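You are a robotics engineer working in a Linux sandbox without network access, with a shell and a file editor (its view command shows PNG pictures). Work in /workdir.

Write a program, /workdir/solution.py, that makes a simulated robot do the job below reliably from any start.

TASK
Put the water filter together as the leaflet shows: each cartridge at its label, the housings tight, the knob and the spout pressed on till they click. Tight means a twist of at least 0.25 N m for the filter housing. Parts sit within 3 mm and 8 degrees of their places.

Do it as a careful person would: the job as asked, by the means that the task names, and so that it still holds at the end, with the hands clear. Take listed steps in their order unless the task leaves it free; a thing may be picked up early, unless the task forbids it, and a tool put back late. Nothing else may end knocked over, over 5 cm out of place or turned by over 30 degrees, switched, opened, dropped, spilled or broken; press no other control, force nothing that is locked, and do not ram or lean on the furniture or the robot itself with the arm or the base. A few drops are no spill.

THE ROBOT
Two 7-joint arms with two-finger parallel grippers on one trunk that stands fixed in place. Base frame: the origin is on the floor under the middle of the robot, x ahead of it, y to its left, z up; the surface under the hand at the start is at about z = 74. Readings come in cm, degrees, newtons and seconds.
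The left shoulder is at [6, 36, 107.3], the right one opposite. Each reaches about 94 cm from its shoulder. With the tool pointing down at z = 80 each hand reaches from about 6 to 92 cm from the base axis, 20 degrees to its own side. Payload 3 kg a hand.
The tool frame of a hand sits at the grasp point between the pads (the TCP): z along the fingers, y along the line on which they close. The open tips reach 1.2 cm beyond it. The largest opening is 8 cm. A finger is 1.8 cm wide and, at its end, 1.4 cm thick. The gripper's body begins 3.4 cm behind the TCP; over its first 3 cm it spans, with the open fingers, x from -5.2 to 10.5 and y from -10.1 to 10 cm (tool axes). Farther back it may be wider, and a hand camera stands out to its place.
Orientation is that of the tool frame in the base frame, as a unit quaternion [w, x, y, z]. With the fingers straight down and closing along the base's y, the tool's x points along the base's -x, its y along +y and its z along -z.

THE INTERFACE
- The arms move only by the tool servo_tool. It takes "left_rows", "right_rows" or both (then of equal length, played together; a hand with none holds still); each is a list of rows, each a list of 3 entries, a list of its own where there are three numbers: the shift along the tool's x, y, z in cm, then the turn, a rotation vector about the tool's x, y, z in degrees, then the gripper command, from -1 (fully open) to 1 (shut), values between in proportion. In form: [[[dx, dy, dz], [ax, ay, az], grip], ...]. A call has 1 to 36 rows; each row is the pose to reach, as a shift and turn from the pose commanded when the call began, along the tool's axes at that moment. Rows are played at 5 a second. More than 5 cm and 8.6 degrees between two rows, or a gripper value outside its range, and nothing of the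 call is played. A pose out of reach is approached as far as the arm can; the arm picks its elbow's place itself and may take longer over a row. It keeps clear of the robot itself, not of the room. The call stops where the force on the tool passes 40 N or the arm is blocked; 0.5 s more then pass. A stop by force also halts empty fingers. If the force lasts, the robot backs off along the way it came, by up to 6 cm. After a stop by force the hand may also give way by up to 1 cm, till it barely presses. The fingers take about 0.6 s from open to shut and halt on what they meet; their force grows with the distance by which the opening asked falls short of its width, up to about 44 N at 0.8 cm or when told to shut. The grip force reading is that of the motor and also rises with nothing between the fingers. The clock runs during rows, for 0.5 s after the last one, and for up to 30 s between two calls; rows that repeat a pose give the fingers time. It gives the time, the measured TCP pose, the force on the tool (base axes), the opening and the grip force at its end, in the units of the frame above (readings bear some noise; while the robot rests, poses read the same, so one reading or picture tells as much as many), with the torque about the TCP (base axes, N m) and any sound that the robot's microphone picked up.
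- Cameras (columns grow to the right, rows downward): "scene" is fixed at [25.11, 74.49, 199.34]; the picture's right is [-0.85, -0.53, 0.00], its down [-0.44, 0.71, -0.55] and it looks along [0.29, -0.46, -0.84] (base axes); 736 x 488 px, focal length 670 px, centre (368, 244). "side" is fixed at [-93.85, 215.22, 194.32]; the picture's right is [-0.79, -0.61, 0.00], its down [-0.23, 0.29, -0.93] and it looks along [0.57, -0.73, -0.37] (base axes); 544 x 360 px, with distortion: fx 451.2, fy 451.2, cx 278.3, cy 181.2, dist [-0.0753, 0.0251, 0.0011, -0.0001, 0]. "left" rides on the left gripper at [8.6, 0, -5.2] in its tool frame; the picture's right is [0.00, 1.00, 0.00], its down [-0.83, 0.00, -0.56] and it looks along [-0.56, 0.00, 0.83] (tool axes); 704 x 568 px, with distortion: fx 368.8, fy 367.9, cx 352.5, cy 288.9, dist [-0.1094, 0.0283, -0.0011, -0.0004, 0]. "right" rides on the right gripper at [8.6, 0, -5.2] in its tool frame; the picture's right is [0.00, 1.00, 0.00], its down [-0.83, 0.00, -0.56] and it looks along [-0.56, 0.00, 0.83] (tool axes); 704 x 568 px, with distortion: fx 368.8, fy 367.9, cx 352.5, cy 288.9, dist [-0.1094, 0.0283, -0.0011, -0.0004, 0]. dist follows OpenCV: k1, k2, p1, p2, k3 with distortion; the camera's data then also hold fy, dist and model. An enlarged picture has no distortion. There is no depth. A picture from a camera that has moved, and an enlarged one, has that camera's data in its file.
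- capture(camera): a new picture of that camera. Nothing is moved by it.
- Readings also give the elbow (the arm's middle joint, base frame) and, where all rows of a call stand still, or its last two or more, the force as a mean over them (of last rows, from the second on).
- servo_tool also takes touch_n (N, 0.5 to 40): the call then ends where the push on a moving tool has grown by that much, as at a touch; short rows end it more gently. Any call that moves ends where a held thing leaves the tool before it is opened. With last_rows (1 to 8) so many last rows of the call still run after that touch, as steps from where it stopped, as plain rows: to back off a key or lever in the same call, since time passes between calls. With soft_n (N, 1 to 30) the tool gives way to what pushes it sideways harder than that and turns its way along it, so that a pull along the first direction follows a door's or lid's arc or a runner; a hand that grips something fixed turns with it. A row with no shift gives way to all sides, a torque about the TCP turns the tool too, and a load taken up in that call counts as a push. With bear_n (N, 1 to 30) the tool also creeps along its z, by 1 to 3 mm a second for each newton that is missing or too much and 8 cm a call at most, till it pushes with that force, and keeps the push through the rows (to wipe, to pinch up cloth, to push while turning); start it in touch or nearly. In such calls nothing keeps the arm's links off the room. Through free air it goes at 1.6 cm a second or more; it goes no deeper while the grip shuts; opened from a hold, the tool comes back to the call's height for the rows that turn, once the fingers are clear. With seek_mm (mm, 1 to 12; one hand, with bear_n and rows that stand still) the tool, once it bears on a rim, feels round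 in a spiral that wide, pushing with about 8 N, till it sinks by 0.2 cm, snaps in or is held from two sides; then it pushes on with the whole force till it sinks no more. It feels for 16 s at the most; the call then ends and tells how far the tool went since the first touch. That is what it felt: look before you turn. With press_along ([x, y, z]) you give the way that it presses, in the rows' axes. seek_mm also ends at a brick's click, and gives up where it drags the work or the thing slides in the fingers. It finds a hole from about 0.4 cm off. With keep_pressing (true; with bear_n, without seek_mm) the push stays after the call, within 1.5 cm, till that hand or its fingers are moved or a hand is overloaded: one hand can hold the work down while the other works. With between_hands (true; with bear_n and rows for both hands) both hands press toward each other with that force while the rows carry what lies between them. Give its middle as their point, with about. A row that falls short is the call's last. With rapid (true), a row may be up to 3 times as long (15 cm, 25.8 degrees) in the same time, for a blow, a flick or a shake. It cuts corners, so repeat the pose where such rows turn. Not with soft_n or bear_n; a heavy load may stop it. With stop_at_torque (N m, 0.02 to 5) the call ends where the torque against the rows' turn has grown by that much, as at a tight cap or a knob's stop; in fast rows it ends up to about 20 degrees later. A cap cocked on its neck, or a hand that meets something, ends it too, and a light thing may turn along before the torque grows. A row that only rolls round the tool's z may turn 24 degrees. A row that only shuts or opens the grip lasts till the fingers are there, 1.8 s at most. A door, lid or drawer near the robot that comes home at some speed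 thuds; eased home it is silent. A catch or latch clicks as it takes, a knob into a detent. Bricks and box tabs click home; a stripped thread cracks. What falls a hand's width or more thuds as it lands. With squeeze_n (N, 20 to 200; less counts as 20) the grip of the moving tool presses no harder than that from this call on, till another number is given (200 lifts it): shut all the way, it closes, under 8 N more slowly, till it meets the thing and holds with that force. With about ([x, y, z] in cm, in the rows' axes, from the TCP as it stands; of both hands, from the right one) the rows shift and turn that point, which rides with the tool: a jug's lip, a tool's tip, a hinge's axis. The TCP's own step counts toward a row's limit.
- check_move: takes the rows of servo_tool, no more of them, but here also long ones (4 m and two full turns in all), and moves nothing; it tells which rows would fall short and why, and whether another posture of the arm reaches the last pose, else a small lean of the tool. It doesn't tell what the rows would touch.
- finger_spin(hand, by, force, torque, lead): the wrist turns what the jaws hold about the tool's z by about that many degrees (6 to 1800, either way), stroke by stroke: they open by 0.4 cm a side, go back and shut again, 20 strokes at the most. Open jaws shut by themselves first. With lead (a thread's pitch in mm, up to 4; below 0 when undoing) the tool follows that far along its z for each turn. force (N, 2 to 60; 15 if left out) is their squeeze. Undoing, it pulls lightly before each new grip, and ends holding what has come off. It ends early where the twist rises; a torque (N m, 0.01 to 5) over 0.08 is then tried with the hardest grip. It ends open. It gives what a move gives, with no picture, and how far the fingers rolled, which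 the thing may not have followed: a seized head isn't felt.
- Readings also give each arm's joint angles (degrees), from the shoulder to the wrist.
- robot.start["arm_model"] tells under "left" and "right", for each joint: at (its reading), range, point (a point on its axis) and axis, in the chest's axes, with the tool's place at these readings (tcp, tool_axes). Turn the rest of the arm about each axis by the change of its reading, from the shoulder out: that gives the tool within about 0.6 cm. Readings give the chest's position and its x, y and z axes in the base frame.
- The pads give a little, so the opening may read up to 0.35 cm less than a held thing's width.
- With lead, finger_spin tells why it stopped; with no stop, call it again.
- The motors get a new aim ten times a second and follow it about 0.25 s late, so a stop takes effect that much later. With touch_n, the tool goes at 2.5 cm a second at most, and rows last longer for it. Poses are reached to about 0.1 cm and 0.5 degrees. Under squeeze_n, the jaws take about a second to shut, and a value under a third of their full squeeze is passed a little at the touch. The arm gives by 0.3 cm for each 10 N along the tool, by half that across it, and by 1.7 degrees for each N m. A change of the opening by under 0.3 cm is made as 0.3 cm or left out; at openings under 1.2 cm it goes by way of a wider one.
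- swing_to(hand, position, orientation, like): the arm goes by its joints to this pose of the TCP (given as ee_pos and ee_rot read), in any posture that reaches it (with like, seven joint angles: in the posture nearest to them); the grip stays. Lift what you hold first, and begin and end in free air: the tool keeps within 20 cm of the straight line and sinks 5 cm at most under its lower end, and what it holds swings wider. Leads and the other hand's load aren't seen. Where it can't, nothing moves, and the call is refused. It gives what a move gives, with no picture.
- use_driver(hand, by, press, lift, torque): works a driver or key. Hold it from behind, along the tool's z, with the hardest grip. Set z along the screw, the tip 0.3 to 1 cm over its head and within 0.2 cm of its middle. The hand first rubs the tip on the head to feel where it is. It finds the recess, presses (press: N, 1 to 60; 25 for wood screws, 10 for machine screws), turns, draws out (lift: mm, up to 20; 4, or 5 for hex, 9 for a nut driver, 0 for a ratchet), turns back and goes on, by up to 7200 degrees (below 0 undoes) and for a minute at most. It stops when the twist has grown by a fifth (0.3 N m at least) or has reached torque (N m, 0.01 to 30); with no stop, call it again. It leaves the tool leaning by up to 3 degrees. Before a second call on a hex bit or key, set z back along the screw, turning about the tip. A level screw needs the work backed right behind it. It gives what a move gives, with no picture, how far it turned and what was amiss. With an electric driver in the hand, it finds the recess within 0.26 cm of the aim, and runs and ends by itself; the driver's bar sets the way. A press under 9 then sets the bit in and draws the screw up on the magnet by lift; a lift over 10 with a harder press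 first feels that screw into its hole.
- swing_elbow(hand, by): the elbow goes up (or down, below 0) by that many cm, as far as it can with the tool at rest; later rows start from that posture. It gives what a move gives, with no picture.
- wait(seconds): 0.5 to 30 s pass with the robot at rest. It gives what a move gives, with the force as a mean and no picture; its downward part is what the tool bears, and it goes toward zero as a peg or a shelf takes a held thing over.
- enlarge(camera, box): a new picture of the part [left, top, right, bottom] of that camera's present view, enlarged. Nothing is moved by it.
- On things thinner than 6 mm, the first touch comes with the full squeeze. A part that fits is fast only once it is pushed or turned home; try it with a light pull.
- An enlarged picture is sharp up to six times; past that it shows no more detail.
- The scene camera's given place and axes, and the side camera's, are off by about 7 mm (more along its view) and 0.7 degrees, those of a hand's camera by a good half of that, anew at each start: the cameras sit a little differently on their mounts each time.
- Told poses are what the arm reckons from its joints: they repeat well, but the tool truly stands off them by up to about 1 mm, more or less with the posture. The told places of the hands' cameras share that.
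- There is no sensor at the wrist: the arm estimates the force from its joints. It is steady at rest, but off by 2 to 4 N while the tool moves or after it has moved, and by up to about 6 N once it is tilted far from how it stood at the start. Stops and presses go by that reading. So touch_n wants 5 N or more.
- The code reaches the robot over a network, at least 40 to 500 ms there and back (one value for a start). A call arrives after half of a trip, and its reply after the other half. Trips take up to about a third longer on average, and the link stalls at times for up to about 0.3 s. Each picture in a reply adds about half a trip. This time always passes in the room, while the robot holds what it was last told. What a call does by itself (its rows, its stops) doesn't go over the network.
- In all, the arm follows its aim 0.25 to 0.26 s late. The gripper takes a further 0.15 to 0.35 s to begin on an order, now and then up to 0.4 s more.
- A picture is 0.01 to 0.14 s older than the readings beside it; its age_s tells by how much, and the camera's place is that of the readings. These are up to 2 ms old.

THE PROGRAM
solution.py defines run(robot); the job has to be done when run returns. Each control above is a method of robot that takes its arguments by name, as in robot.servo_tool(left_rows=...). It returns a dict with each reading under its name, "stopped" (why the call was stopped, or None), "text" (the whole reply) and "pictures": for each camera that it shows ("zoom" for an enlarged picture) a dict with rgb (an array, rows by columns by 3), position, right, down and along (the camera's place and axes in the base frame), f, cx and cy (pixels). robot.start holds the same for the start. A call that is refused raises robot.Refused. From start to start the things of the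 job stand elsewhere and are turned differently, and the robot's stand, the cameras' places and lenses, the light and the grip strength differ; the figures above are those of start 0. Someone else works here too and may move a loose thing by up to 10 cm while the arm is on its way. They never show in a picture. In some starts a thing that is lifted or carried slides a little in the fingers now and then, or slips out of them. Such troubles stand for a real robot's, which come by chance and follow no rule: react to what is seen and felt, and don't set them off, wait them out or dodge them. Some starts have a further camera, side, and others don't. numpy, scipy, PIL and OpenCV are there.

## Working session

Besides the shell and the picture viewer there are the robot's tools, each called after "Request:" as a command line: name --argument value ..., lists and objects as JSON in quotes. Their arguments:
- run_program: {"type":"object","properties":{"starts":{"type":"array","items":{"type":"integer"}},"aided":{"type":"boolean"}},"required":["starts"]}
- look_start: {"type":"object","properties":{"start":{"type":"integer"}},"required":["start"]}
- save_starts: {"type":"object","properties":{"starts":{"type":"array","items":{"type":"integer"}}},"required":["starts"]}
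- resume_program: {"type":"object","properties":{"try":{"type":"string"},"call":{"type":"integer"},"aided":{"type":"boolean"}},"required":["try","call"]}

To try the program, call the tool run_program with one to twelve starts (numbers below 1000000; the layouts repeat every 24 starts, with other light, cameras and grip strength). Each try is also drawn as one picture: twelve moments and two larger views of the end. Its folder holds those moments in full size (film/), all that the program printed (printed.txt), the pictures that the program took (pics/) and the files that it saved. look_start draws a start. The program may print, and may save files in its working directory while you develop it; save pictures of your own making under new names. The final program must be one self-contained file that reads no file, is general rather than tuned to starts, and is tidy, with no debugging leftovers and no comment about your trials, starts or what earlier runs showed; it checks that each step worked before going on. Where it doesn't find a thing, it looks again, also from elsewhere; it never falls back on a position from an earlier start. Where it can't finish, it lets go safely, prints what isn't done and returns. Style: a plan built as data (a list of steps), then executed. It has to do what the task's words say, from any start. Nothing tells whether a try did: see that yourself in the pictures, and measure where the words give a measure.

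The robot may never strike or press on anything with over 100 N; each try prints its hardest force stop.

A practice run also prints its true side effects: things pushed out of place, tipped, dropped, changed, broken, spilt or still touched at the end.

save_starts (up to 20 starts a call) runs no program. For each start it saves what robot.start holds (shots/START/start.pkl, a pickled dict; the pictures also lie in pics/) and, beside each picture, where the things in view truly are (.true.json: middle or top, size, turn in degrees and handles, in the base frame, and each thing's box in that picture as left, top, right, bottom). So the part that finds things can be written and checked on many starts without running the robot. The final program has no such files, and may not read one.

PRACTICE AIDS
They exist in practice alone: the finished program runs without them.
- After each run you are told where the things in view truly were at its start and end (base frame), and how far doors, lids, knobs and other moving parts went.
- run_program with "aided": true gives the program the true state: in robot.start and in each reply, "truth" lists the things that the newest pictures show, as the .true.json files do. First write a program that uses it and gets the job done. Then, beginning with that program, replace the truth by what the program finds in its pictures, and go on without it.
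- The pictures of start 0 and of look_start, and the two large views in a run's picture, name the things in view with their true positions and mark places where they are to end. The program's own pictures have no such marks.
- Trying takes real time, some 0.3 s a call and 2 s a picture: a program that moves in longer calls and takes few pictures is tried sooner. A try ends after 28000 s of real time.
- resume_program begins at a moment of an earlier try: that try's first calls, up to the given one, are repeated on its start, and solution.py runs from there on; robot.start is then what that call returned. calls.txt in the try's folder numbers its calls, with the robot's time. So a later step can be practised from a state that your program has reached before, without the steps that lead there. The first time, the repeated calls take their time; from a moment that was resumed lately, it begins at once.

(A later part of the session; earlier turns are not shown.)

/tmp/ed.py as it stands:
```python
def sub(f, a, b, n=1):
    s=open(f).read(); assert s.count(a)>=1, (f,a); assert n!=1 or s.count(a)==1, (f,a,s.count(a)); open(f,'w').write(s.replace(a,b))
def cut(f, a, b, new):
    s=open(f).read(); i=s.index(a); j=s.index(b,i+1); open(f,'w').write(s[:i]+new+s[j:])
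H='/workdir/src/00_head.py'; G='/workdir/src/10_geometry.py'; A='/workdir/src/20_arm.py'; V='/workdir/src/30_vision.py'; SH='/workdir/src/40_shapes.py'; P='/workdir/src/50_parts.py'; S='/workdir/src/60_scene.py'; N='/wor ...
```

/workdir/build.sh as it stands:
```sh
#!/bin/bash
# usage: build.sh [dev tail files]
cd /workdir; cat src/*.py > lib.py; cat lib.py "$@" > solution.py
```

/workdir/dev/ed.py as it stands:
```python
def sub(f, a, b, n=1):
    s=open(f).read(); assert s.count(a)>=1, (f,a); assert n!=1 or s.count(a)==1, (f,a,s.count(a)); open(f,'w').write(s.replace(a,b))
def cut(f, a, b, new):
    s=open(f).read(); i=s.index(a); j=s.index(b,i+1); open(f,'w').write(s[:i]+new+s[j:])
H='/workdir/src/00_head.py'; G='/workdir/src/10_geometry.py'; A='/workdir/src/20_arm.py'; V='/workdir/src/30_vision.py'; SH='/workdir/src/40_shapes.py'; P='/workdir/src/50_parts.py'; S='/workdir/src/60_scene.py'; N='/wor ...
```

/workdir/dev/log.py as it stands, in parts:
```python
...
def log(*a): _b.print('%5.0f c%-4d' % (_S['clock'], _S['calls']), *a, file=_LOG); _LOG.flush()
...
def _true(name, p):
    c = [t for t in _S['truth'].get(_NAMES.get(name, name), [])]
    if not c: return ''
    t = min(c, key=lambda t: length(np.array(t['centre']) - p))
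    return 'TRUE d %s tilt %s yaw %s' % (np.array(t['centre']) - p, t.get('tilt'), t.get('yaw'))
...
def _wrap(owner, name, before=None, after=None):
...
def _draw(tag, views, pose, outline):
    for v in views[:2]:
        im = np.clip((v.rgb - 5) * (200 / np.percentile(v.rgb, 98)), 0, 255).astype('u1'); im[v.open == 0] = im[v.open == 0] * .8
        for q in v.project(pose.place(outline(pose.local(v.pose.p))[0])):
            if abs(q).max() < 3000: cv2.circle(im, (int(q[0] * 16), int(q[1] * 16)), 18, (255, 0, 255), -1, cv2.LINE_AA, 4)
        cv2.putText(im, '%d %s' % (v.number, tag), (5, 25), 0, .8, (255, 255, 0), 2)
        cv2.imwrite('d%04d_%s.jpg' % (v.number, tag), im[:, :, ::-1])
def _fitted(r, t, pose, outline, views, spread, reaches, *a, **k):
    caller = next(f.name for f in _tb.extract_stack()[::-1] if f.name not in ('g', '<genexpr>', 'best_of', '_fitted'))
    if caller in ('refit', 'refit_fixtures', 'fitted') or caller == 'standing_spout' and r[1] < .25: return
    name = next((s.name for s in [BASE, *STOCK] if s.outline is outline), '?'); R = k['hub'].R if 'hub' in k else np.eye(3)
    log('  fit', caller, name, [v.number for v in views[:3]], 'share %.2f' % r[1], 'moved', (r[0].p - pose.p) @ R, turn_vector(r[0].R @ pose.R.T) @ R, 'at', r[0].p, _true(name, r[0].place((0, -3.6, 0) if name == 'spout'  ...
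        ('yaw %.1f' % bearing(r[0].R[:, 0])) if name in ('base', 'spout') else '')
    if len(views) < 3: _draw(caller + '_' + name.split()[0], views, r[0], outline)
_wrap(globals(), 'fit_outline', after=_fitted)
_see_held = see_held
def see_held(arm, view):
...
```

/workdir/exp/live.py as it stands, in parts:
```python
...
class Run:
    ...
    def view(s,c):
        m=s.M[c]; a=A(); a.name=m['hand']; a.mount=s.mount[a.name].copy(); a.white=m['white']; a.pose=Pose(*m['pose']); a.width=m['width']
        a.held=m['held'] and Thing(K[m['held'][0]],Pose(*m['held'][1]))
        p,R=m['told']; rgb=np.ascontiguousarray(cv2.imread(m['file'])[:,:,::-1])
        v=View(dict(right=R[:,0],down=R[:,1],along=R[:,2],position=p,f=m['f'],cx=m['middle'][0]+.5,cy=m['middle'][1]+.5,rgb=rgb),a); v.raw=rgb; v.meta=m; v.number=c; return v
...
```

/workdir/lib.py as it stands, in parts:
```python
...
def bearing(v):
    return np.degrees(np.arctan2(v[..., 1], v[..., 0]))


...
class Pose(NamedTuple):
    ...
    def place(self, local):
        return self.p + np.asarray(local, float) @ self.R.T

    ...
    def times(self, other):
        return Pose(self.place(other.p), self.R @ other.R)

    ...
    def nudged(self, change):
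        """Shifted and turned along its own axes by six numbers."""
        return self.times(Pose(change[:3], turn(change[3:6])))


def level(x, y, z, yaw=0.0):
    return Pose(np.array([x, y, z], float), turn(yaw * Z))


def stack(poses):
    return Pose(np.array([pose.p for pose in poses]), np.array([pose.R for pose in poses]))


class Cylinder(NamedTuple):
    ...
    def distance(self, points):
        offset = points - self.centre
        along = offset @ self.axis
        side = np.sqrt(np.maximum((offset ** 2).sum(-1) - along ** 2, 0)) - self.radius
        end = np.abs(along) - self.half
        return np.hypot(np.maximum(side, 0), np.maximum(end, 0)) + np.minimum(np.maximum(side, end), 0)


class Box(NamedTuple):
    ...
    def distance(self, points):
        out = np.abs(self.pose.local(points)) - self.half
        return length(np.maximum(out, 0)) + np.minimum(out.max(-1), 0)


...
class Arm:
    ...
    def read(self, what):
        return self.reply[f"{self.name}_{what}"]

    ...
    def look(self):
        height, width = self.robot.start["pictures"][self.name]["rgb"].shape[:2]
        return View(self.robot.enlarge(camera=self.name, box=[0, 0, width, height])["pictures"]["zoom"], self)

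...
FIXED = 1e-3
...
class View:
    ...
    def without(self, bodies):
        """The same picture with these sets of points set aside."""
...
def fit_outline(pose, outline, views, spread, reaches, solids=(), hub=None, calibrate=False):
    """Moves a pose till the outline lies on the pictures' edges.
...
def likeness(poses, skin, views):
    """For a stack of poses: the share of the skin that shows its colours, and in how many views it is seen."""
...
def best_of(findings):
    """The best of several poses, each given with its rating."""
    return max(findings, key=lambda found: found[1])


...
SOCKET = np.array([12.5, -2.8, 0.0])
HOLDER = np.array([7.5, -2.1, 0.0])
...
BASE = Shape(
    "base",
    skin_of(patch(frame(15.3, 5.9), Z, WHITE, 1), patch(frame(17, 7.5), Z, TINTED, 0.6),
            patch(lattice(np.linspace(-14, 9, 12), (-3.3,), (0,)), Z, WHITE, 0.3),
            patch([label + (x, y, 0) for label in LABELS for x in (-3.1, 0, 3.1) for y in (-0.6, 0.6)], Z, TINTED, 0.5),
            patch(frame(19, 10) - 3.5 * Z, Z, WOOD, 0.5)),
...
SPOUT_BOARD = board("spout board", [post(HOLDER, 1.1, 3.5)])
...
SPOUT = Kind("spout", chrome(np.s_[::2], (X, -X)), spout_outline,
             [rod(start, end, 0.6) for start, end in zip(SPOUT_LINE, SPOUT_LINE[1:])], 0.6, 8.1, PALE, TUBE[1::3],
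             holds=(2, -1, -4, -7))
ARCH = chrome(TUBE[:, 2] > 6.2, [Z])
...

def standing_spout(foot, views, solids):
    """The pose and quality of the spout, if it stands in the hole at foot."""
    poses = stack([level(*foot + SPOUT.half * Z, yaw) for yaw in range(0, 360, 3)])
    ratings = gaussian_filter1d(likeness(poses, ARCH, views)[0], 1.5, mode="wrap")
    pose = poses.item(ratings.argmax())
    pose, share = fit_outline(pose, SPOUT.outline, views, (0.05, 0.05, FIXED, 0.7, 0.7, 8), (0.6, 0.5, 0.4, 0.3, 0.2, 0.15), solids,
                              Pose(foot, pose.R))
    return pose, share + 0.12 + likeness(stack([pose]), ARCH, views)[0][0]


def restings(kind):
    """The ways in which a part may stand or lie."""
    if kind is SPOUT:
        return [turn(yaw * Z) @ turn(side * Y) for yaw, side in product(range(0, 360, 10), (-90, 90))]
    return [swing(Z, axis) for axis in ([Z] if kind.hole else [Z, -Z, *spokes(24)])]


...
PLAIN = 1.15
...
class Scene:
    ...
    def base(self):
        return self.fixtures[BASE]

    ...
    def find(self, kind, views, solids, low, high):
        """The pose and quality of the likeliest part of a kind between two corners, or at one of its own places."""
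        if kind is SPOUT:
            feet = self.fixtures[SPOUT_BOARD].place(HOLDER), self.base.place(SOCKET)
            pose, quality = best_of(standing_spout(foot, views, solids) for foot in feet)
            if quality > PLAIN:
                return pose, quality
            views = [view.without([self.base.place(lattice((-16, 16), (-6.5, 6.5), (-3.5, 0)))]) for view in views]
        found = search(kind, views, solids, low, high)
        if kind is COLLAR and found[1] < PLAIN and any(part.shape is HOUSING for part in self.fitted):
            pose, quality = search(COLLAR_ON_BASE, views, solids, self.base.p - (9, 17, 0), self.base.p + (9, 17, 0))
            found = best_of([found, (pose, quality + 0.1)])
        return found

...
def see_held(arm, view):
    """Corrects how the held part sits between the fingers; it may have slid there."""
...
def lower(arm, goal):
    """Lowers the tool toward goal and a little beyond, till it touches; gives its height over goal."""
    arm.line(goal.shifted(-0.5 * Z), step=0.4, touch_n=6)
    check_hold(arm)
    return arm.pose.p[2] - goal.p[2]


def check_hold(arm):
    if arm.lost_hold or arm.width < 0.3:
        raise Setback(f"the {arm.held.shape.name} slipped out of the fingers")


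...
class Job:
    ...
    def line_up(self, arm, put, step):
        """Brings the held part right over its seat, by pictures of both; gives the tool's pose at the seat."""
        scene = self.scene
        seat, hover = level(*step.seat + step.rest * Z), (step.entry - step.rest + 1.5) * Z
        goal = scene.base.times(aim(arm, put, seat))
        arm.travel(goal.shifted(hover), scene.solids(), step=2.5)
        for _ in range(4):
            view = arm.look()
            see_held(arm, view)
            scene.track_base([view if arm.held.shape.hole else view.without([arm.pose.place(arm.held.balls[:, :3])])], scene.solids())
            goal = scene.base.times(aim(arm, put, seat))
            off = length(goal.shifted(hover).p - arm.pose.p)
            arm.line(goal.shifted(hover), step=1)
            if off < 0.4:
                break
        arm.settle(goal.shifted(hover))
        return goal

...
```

View /workdir/v/a.png

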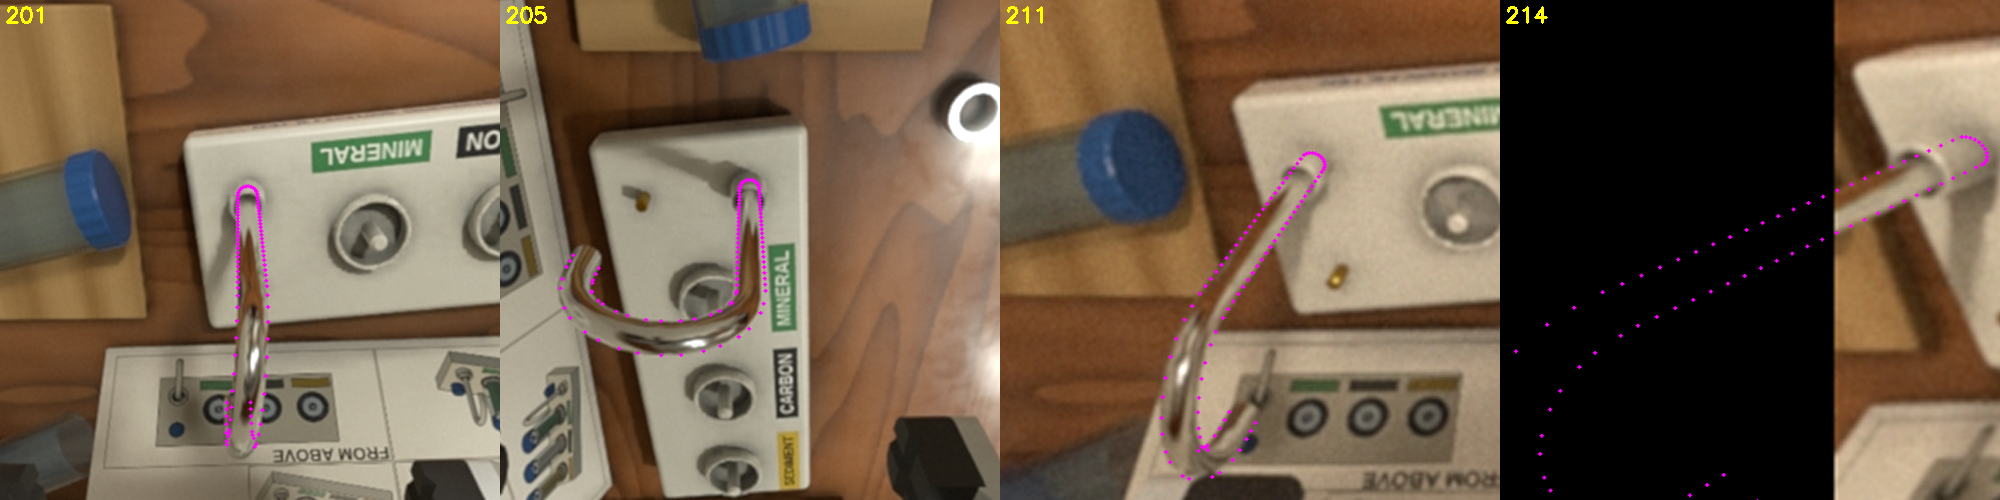

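```bash
cd /workdir/exp && cat t28.py
```

```text
from live import *
import re,time
for s in range(24,36):
    if s%2!=int(sys.argv[1]): continue
    R=Run(f'028_start{s}'); L=open(R.d+'/log.txt').read(); C=sorted(R.M)
    sets=[]
    m=list(re.finditer(r'fit judged_spout spout \[(\d+), (\d+), \d+\] share',L))
    for x in m[:1]+m[1:][-1:]:
        k=C.index(int(x[1])); cs=C[k:k+12]; sets.append(('survey',cs,cs[-1]))
    for x in list(re.finditer(r'fit judged_spout spout \[(\d+), (\d+)\] share',L))[:1]: sets.append(('close',[int(x[1]),int(x[2])],int(x[2])))
    for x in re.finditer(r'fit check_seat spout \[(\d+), (\d+)\] share',L): sets.append(('seat',[int(x[1]),int(x[2])],int(x[2])))
    for x in re.finditer(r'fit confirm spout \[(\d+)\] share',L): sets.append(('confirm',[int(x[1])],int(x[1]))); break
    for tag,cs,c in sets:
        vs=[R.view(c) for c in cs]; cc=C[min(C.index(c)+(13 if tag=='survey' and cs[0]<10 else 0),len(C)-1)]; sc=R.scene(cc); t=R.M[c]['truth']['swivel spout'][0]
        sc.loose=[p for p in sc.loose if p.shape is not SPOUT]; sc.fitted=[p for p in sc.fitted if p.shape is not SPOUT]
        mv=sc.masked(vs); out=[]
        for foot in (sc.fixtures[SPOUT_BOARD].place(HOLDER), sc.base.place(SOCKET)):
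            p,q=standing_spout(foot,mv,sc.solids()); lk=likeness(stack([p]),ARCH,mv)[0][0]
            e=np.array(t['centre'])-p.place((0,-3.6,0))
            out.append('q %.2f lk %.2f %s'%(q,lk,'err %s yaw %.1f'%(e,wrap(t['yaw']-bearing(p.R[:,0]))) if length(e)<3 else '--'))
        print(s,'%-7s'%tag,cs[0],' | '.join(out),flush=True)
```

```bash
cd /workdir && cat > /tmp/e3.py <<'EOF'
exec(open('/workdir/dev/ed.py').read())
cut(P,'def standing_spout(','def restings','''def standing_spout(foot, lean, views, solids):
    """The pose and quality of the spout, if it stands in the hole at foot and leans so far toward its mouth."""
    def fitted(yaw):
        hub = level(*foot, yaw)
        pose, share = fit_outline(hub.nudged(np.r_[0 * Z, lean * X]).times(level(*SPOUT.half * Z)), SPOUT.outline, views,
                                  (0.05, 0.05, FIXED, 0.7, 0.7, 8), (0.6, 0.5, 0.4, 0.3, 0.2, 0.15), solids, hub)
        return pose, share + 0.12 + likeness(stack([pose]), ARCH, views)[0][0]

    solids = [solid for solid in solids if solid.distance(foot) < 30]
    return best_of(map(fitted, range(0, 360, 12)))


''')
cut(S,'            feet = self.fixtures[SPOUT_BOARD]','            views = [view.without([self.base','''            for foot, lean in ((self.fixtures[SPOUT_BOARD].place(HOLDER), 0.7), (self.base.place(SOCKET), 3.3)):
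                if (found := standing_spout(foot, lean, views, solids))[1] > PLAIN:
                    return found
''')
EOF
python /tmp/e3.py && ./build.sh dev/log.py && cd exp && sed -i 's/for foot in (sc.fixtures\[SPOUT_BOARD\].place(HOLDER), sc.base.place(SOCKET)):/t0=time.time()\n        for foot,lean in ((sc.fixtures[SPOUT_BOARD].place(HOLDER),.7), (sc.base.place(SOCKET),3.3)):/; s/standing_spout(foot,mv/standing_spout(foot,lean,mv/; s/flush=True/"%.0fs"%(time.time()-t0),flush=True/' t28.py && export OMP_NUM_THREADS=1 OPENBLAS_NUM_THREADS=1 && (python t28.py 0 > /tmp/a.txt 2>&1 & python t28.py 1 > /tmp/b.txt 2>&1; wait; cat /tmp/a.txt /tmp/b.txt | grep -v confirm)
```

```text
24 survey  5 q 1.45 lk 0.93 err [0.16 0.07 0.01] yaw 0.0 | q 0.85 lk 0.57 -- 15s
24 survey  400 q 1.47 lk 0.93 err [ 0.13 -0.02 -0.02] yaw 2.1 | q 0.86 lk 0.59 -- 16s
24 close   761 q 1.41 lk 0.88 err [ 0.1   0.13 -0.02] yaw -1.3 | q 0.21 lk 0.00 -- 3s
24 seat    788 q 0.46 lk 0.30 -- | q 0.92 lk 0.60 -- 2s
26 survey  5 q 1.54 lk 0.91 err [ 0.18 -0.05 -0.06] yaw 1.3 | q 0.87 lk 0.64 -- 14s
26 survey  401 q 1.56 lk 0.94 err [ 0.21 -0.08 -0.04] yaw 1.6 | q 0.78 lk 0.53 -- 16s
26 close   757 q 1.57 lk 0.88 err [ 0.17 -0.04 -0.06] yaw -0.3 | q 0.26 lk 0.00 -- 3s
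26 seat    789 q 0.57 lk 0.42 -- | q 1.17 lk 0.77 err [0.49 0.08 0.18] yaw 0.8 3s
28 survey  5 q 1.60 lk 0.91 err [ 0.19 -0.05 -0.04] yaw 0.4 | q 0.85 lk 0.57 -- 15s
28 survey  1018 q 0.62 lk 0.40 -- | q 0.74 lk 0.54 -- 16s
28 close   735 q 1.43 lk 0.89 err [ 0.07 -0.15 -0.09] yaw 0.9 | q 0.45 lk 0.12 -- 3s
30 survey  5 q 1.39 lk 0.88 err [ 0.2   0.21 -0.04] yaw -1.6 | q 0.86 lk 0.61 -- 14s
30 survey  398 q 1.38 lk 0.84 err [ 0.21  0.24 -0.04] yaw -2.0 | q 0.85 lk 0.60 -- 17s
30 close   653 q 1.43 lk 0.90 err [ 0.09  0.03 -0.09] yaw 1.0 | q 0.52 lk 0.15 -- 3s
30 seat    679 q 0.57 lk 0.41 -- | q 1.05 lk 0.62 -- 3s
32 survey  5 q 1.50 lk 0.91 err [ 0.2   0.01 -0.02] yaw -1.7 | q 0.99 lk 0.74 -- 14s
32 survey  1111 q 1.55 lk 0.93 err [ 0.21 -0.07 -0.03] yaw 0.3 | q 0.85 lk 0.57 -- 14s
34 survey  5 q 1.27 lk 0.81 err [ 0.    0.18 -0.04] yaw -4.3 | q 0.74 lk 0.54 -- 14s
34 survey  602 q 1.42 lk 0.94 err [ 0.05  0.04 -0.03] yaw -2.0 | q 0.74 lk 0.53 -- 14s
34 close   672 q 1.40 lk 0.89 err [ 0.    0.   -0.04] yaw -1.1 | q 0.17 lk 0.00 -- 2s
34 seat    701 q 0.78 lk 0.63 -- | q 0.99 lk 0.64 err [ 0.53 -0.11  0.21] yaw -0.5 3s
25 survey  5 q 1.43 lk 0.89 err [ 0.07 -0.1  -0.08] yaw 1.4 | q 0.79 lk 0.55 -- 14s
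25 survey  1362 q 1.51 lk 0.93 err [ 0.2  -0.02 -0.03] yaw -1.3 | q 0.72 lk 0.51 -- 14s
25 close   1024 q 1.47 lk 0.90 err [ 0.16 -0.04 -0.04] yaw -1.0 | q 0.15 lk 0.00 -- 2s
27 survey  5 q 1.62 lk 0.91 err [ 0.17 -0.09 -0.05] yaw 1.0 | q 0.90 lk 0.66 -- 14s
29 survey  5 q 1.21 lk 0.70 err [ 0.03 -0.61 -0.08] yaw 8.9 | q 0.81 lk 0.59 -- 14s
29 survey  928 q 1.44 lk 0.91 err [ 0.12  0.01 -0.05] yaw -1.4 | q 0.79 lk 0.53 -- 15s
31 survey  5 q 1.50 lk 0.91 err [ 0.23  0.01 -0.02] yaw -1.4 | q 0.89 lk 0.64 -- 16s
31 survey  161 q 1.52 lk 0.92 err [ 0.22 -0.13 -0.03] yaw 1.6 | q 0.90 lk 0.64 -- 16s
31 close   747 q 1.45 lk 0.82 err [ 0.11  0.15 -0.06] yaw -4.1 | q 0.21 lk 0.00 -- 2s
31 seat    776 q 0.34 lk 0.21 -- | q 1.06 lk 0.67 err [0.62 0.54 0.23] yaw -6.2 3s
33 survey  5 q 1.49 lk 0.90 err [ 0.08 -0.15 -0.07] yaw 1.6 | q 0.84 lk 0.60 -- 16s
33 survey  531 q 1.53 lk 0.90 err [ 0.17 -0.02 -0.03] yaw -1.0 | q 0.78 lk 0.57 -- 16s
33 close   793 q 1.50 lk 0.89 err [ 0.14  0.01 -0.04] yaw -1.3 | q 0.22 lk 0.00 -- 3s
33 seat    826 q 0.62 lk 0.47 -- | q 1.00 lk 0.62 -- 3s
35 survey  5 q 1.24 lk 0.72 err [ 0.17  0.21 -0.04] yaw -3.9 | q 0.91 lk 0.64 -- 15s
35 survey  432 q 1.23 lk 0.72 err [ 0.15  0.24 -0.05] yaw -5.1 | q 0.88 lk 0.64 -- 17s
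35 close   781 q 1.40 lk 0.89 err [ 0.16 -0.08 -0.05] yaw 1.3 | q 0.49 lk 0.28 -- 3s
35 seat    806 q 0.32 lk 0.15 -- | q 1.05 lk 0.61 err [0.49 0.07 0.19] yaw -0.7 3s
```

```bash
cd /workdir && cat > /tmp/e4.py <<'EOF'
exec(open('/workdir/dev/ed.py').read())
sub(P,'(0.05, 0.05, FIXED, 0.7, 0.7, 8)','(0.05, 0.05, FIXED, 0.8, 0.8, 8)')
sub(S,'place(HOLDER), 0.7), (self.base.place(SOCKET), 3.3)','place(HOLDER), 0), (self.base.place(SOCKET), 3)')
sub(J,'''            view = arm.look()
            see_held(arm, view)''','''            check_hold(arm)
            view = arm.look()
            see_held(arm, view)''')
EOF
python /tmp/e4.py && sed -i "s/caller == 'standing_spout' and r\[1\] < .25: return/caller == 'standing_spout': return/" dev/log.py && python - <<'EOF'
s=open('/workdir/dev/log.py').read()
s=s.replace("""    if caller in ('refit', 'refit_fixtures', 'fitted') or caller == 'standing_spout': return""","""    if caller == 'fitted' and outline is BASE.outline: caller = 'track_base'
    if caller in ('refit', 'refit_fixtures', 'fitted'): return""")
s=s.replace("_see_held = see_held","""_wrap(globals(), 'standing_spout', after=lambda r, t, foot, lean, views, solids: (log('  standing_spout', lean, [v.number for v in views[:3]], 'q %.2f yaw %.1f' % (r[1], bearing(r[0].R[:, 0])), _true('spout', r[0].place((0, -3.6, 0)))), len(views) < 3 and _draw('standing%d' % lean, views, r[0], SPOUT.outline)))
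_see_held = see_held""")
open('/workdir/dev/log.py','w').write(s)
EOF
./build.sh dev/log.py && python -c "import solution" && rm -f log.txt && python -m pyflakes lib.py; cp -r src src_031
```

```text
python3.13: No module named pyflakes
```

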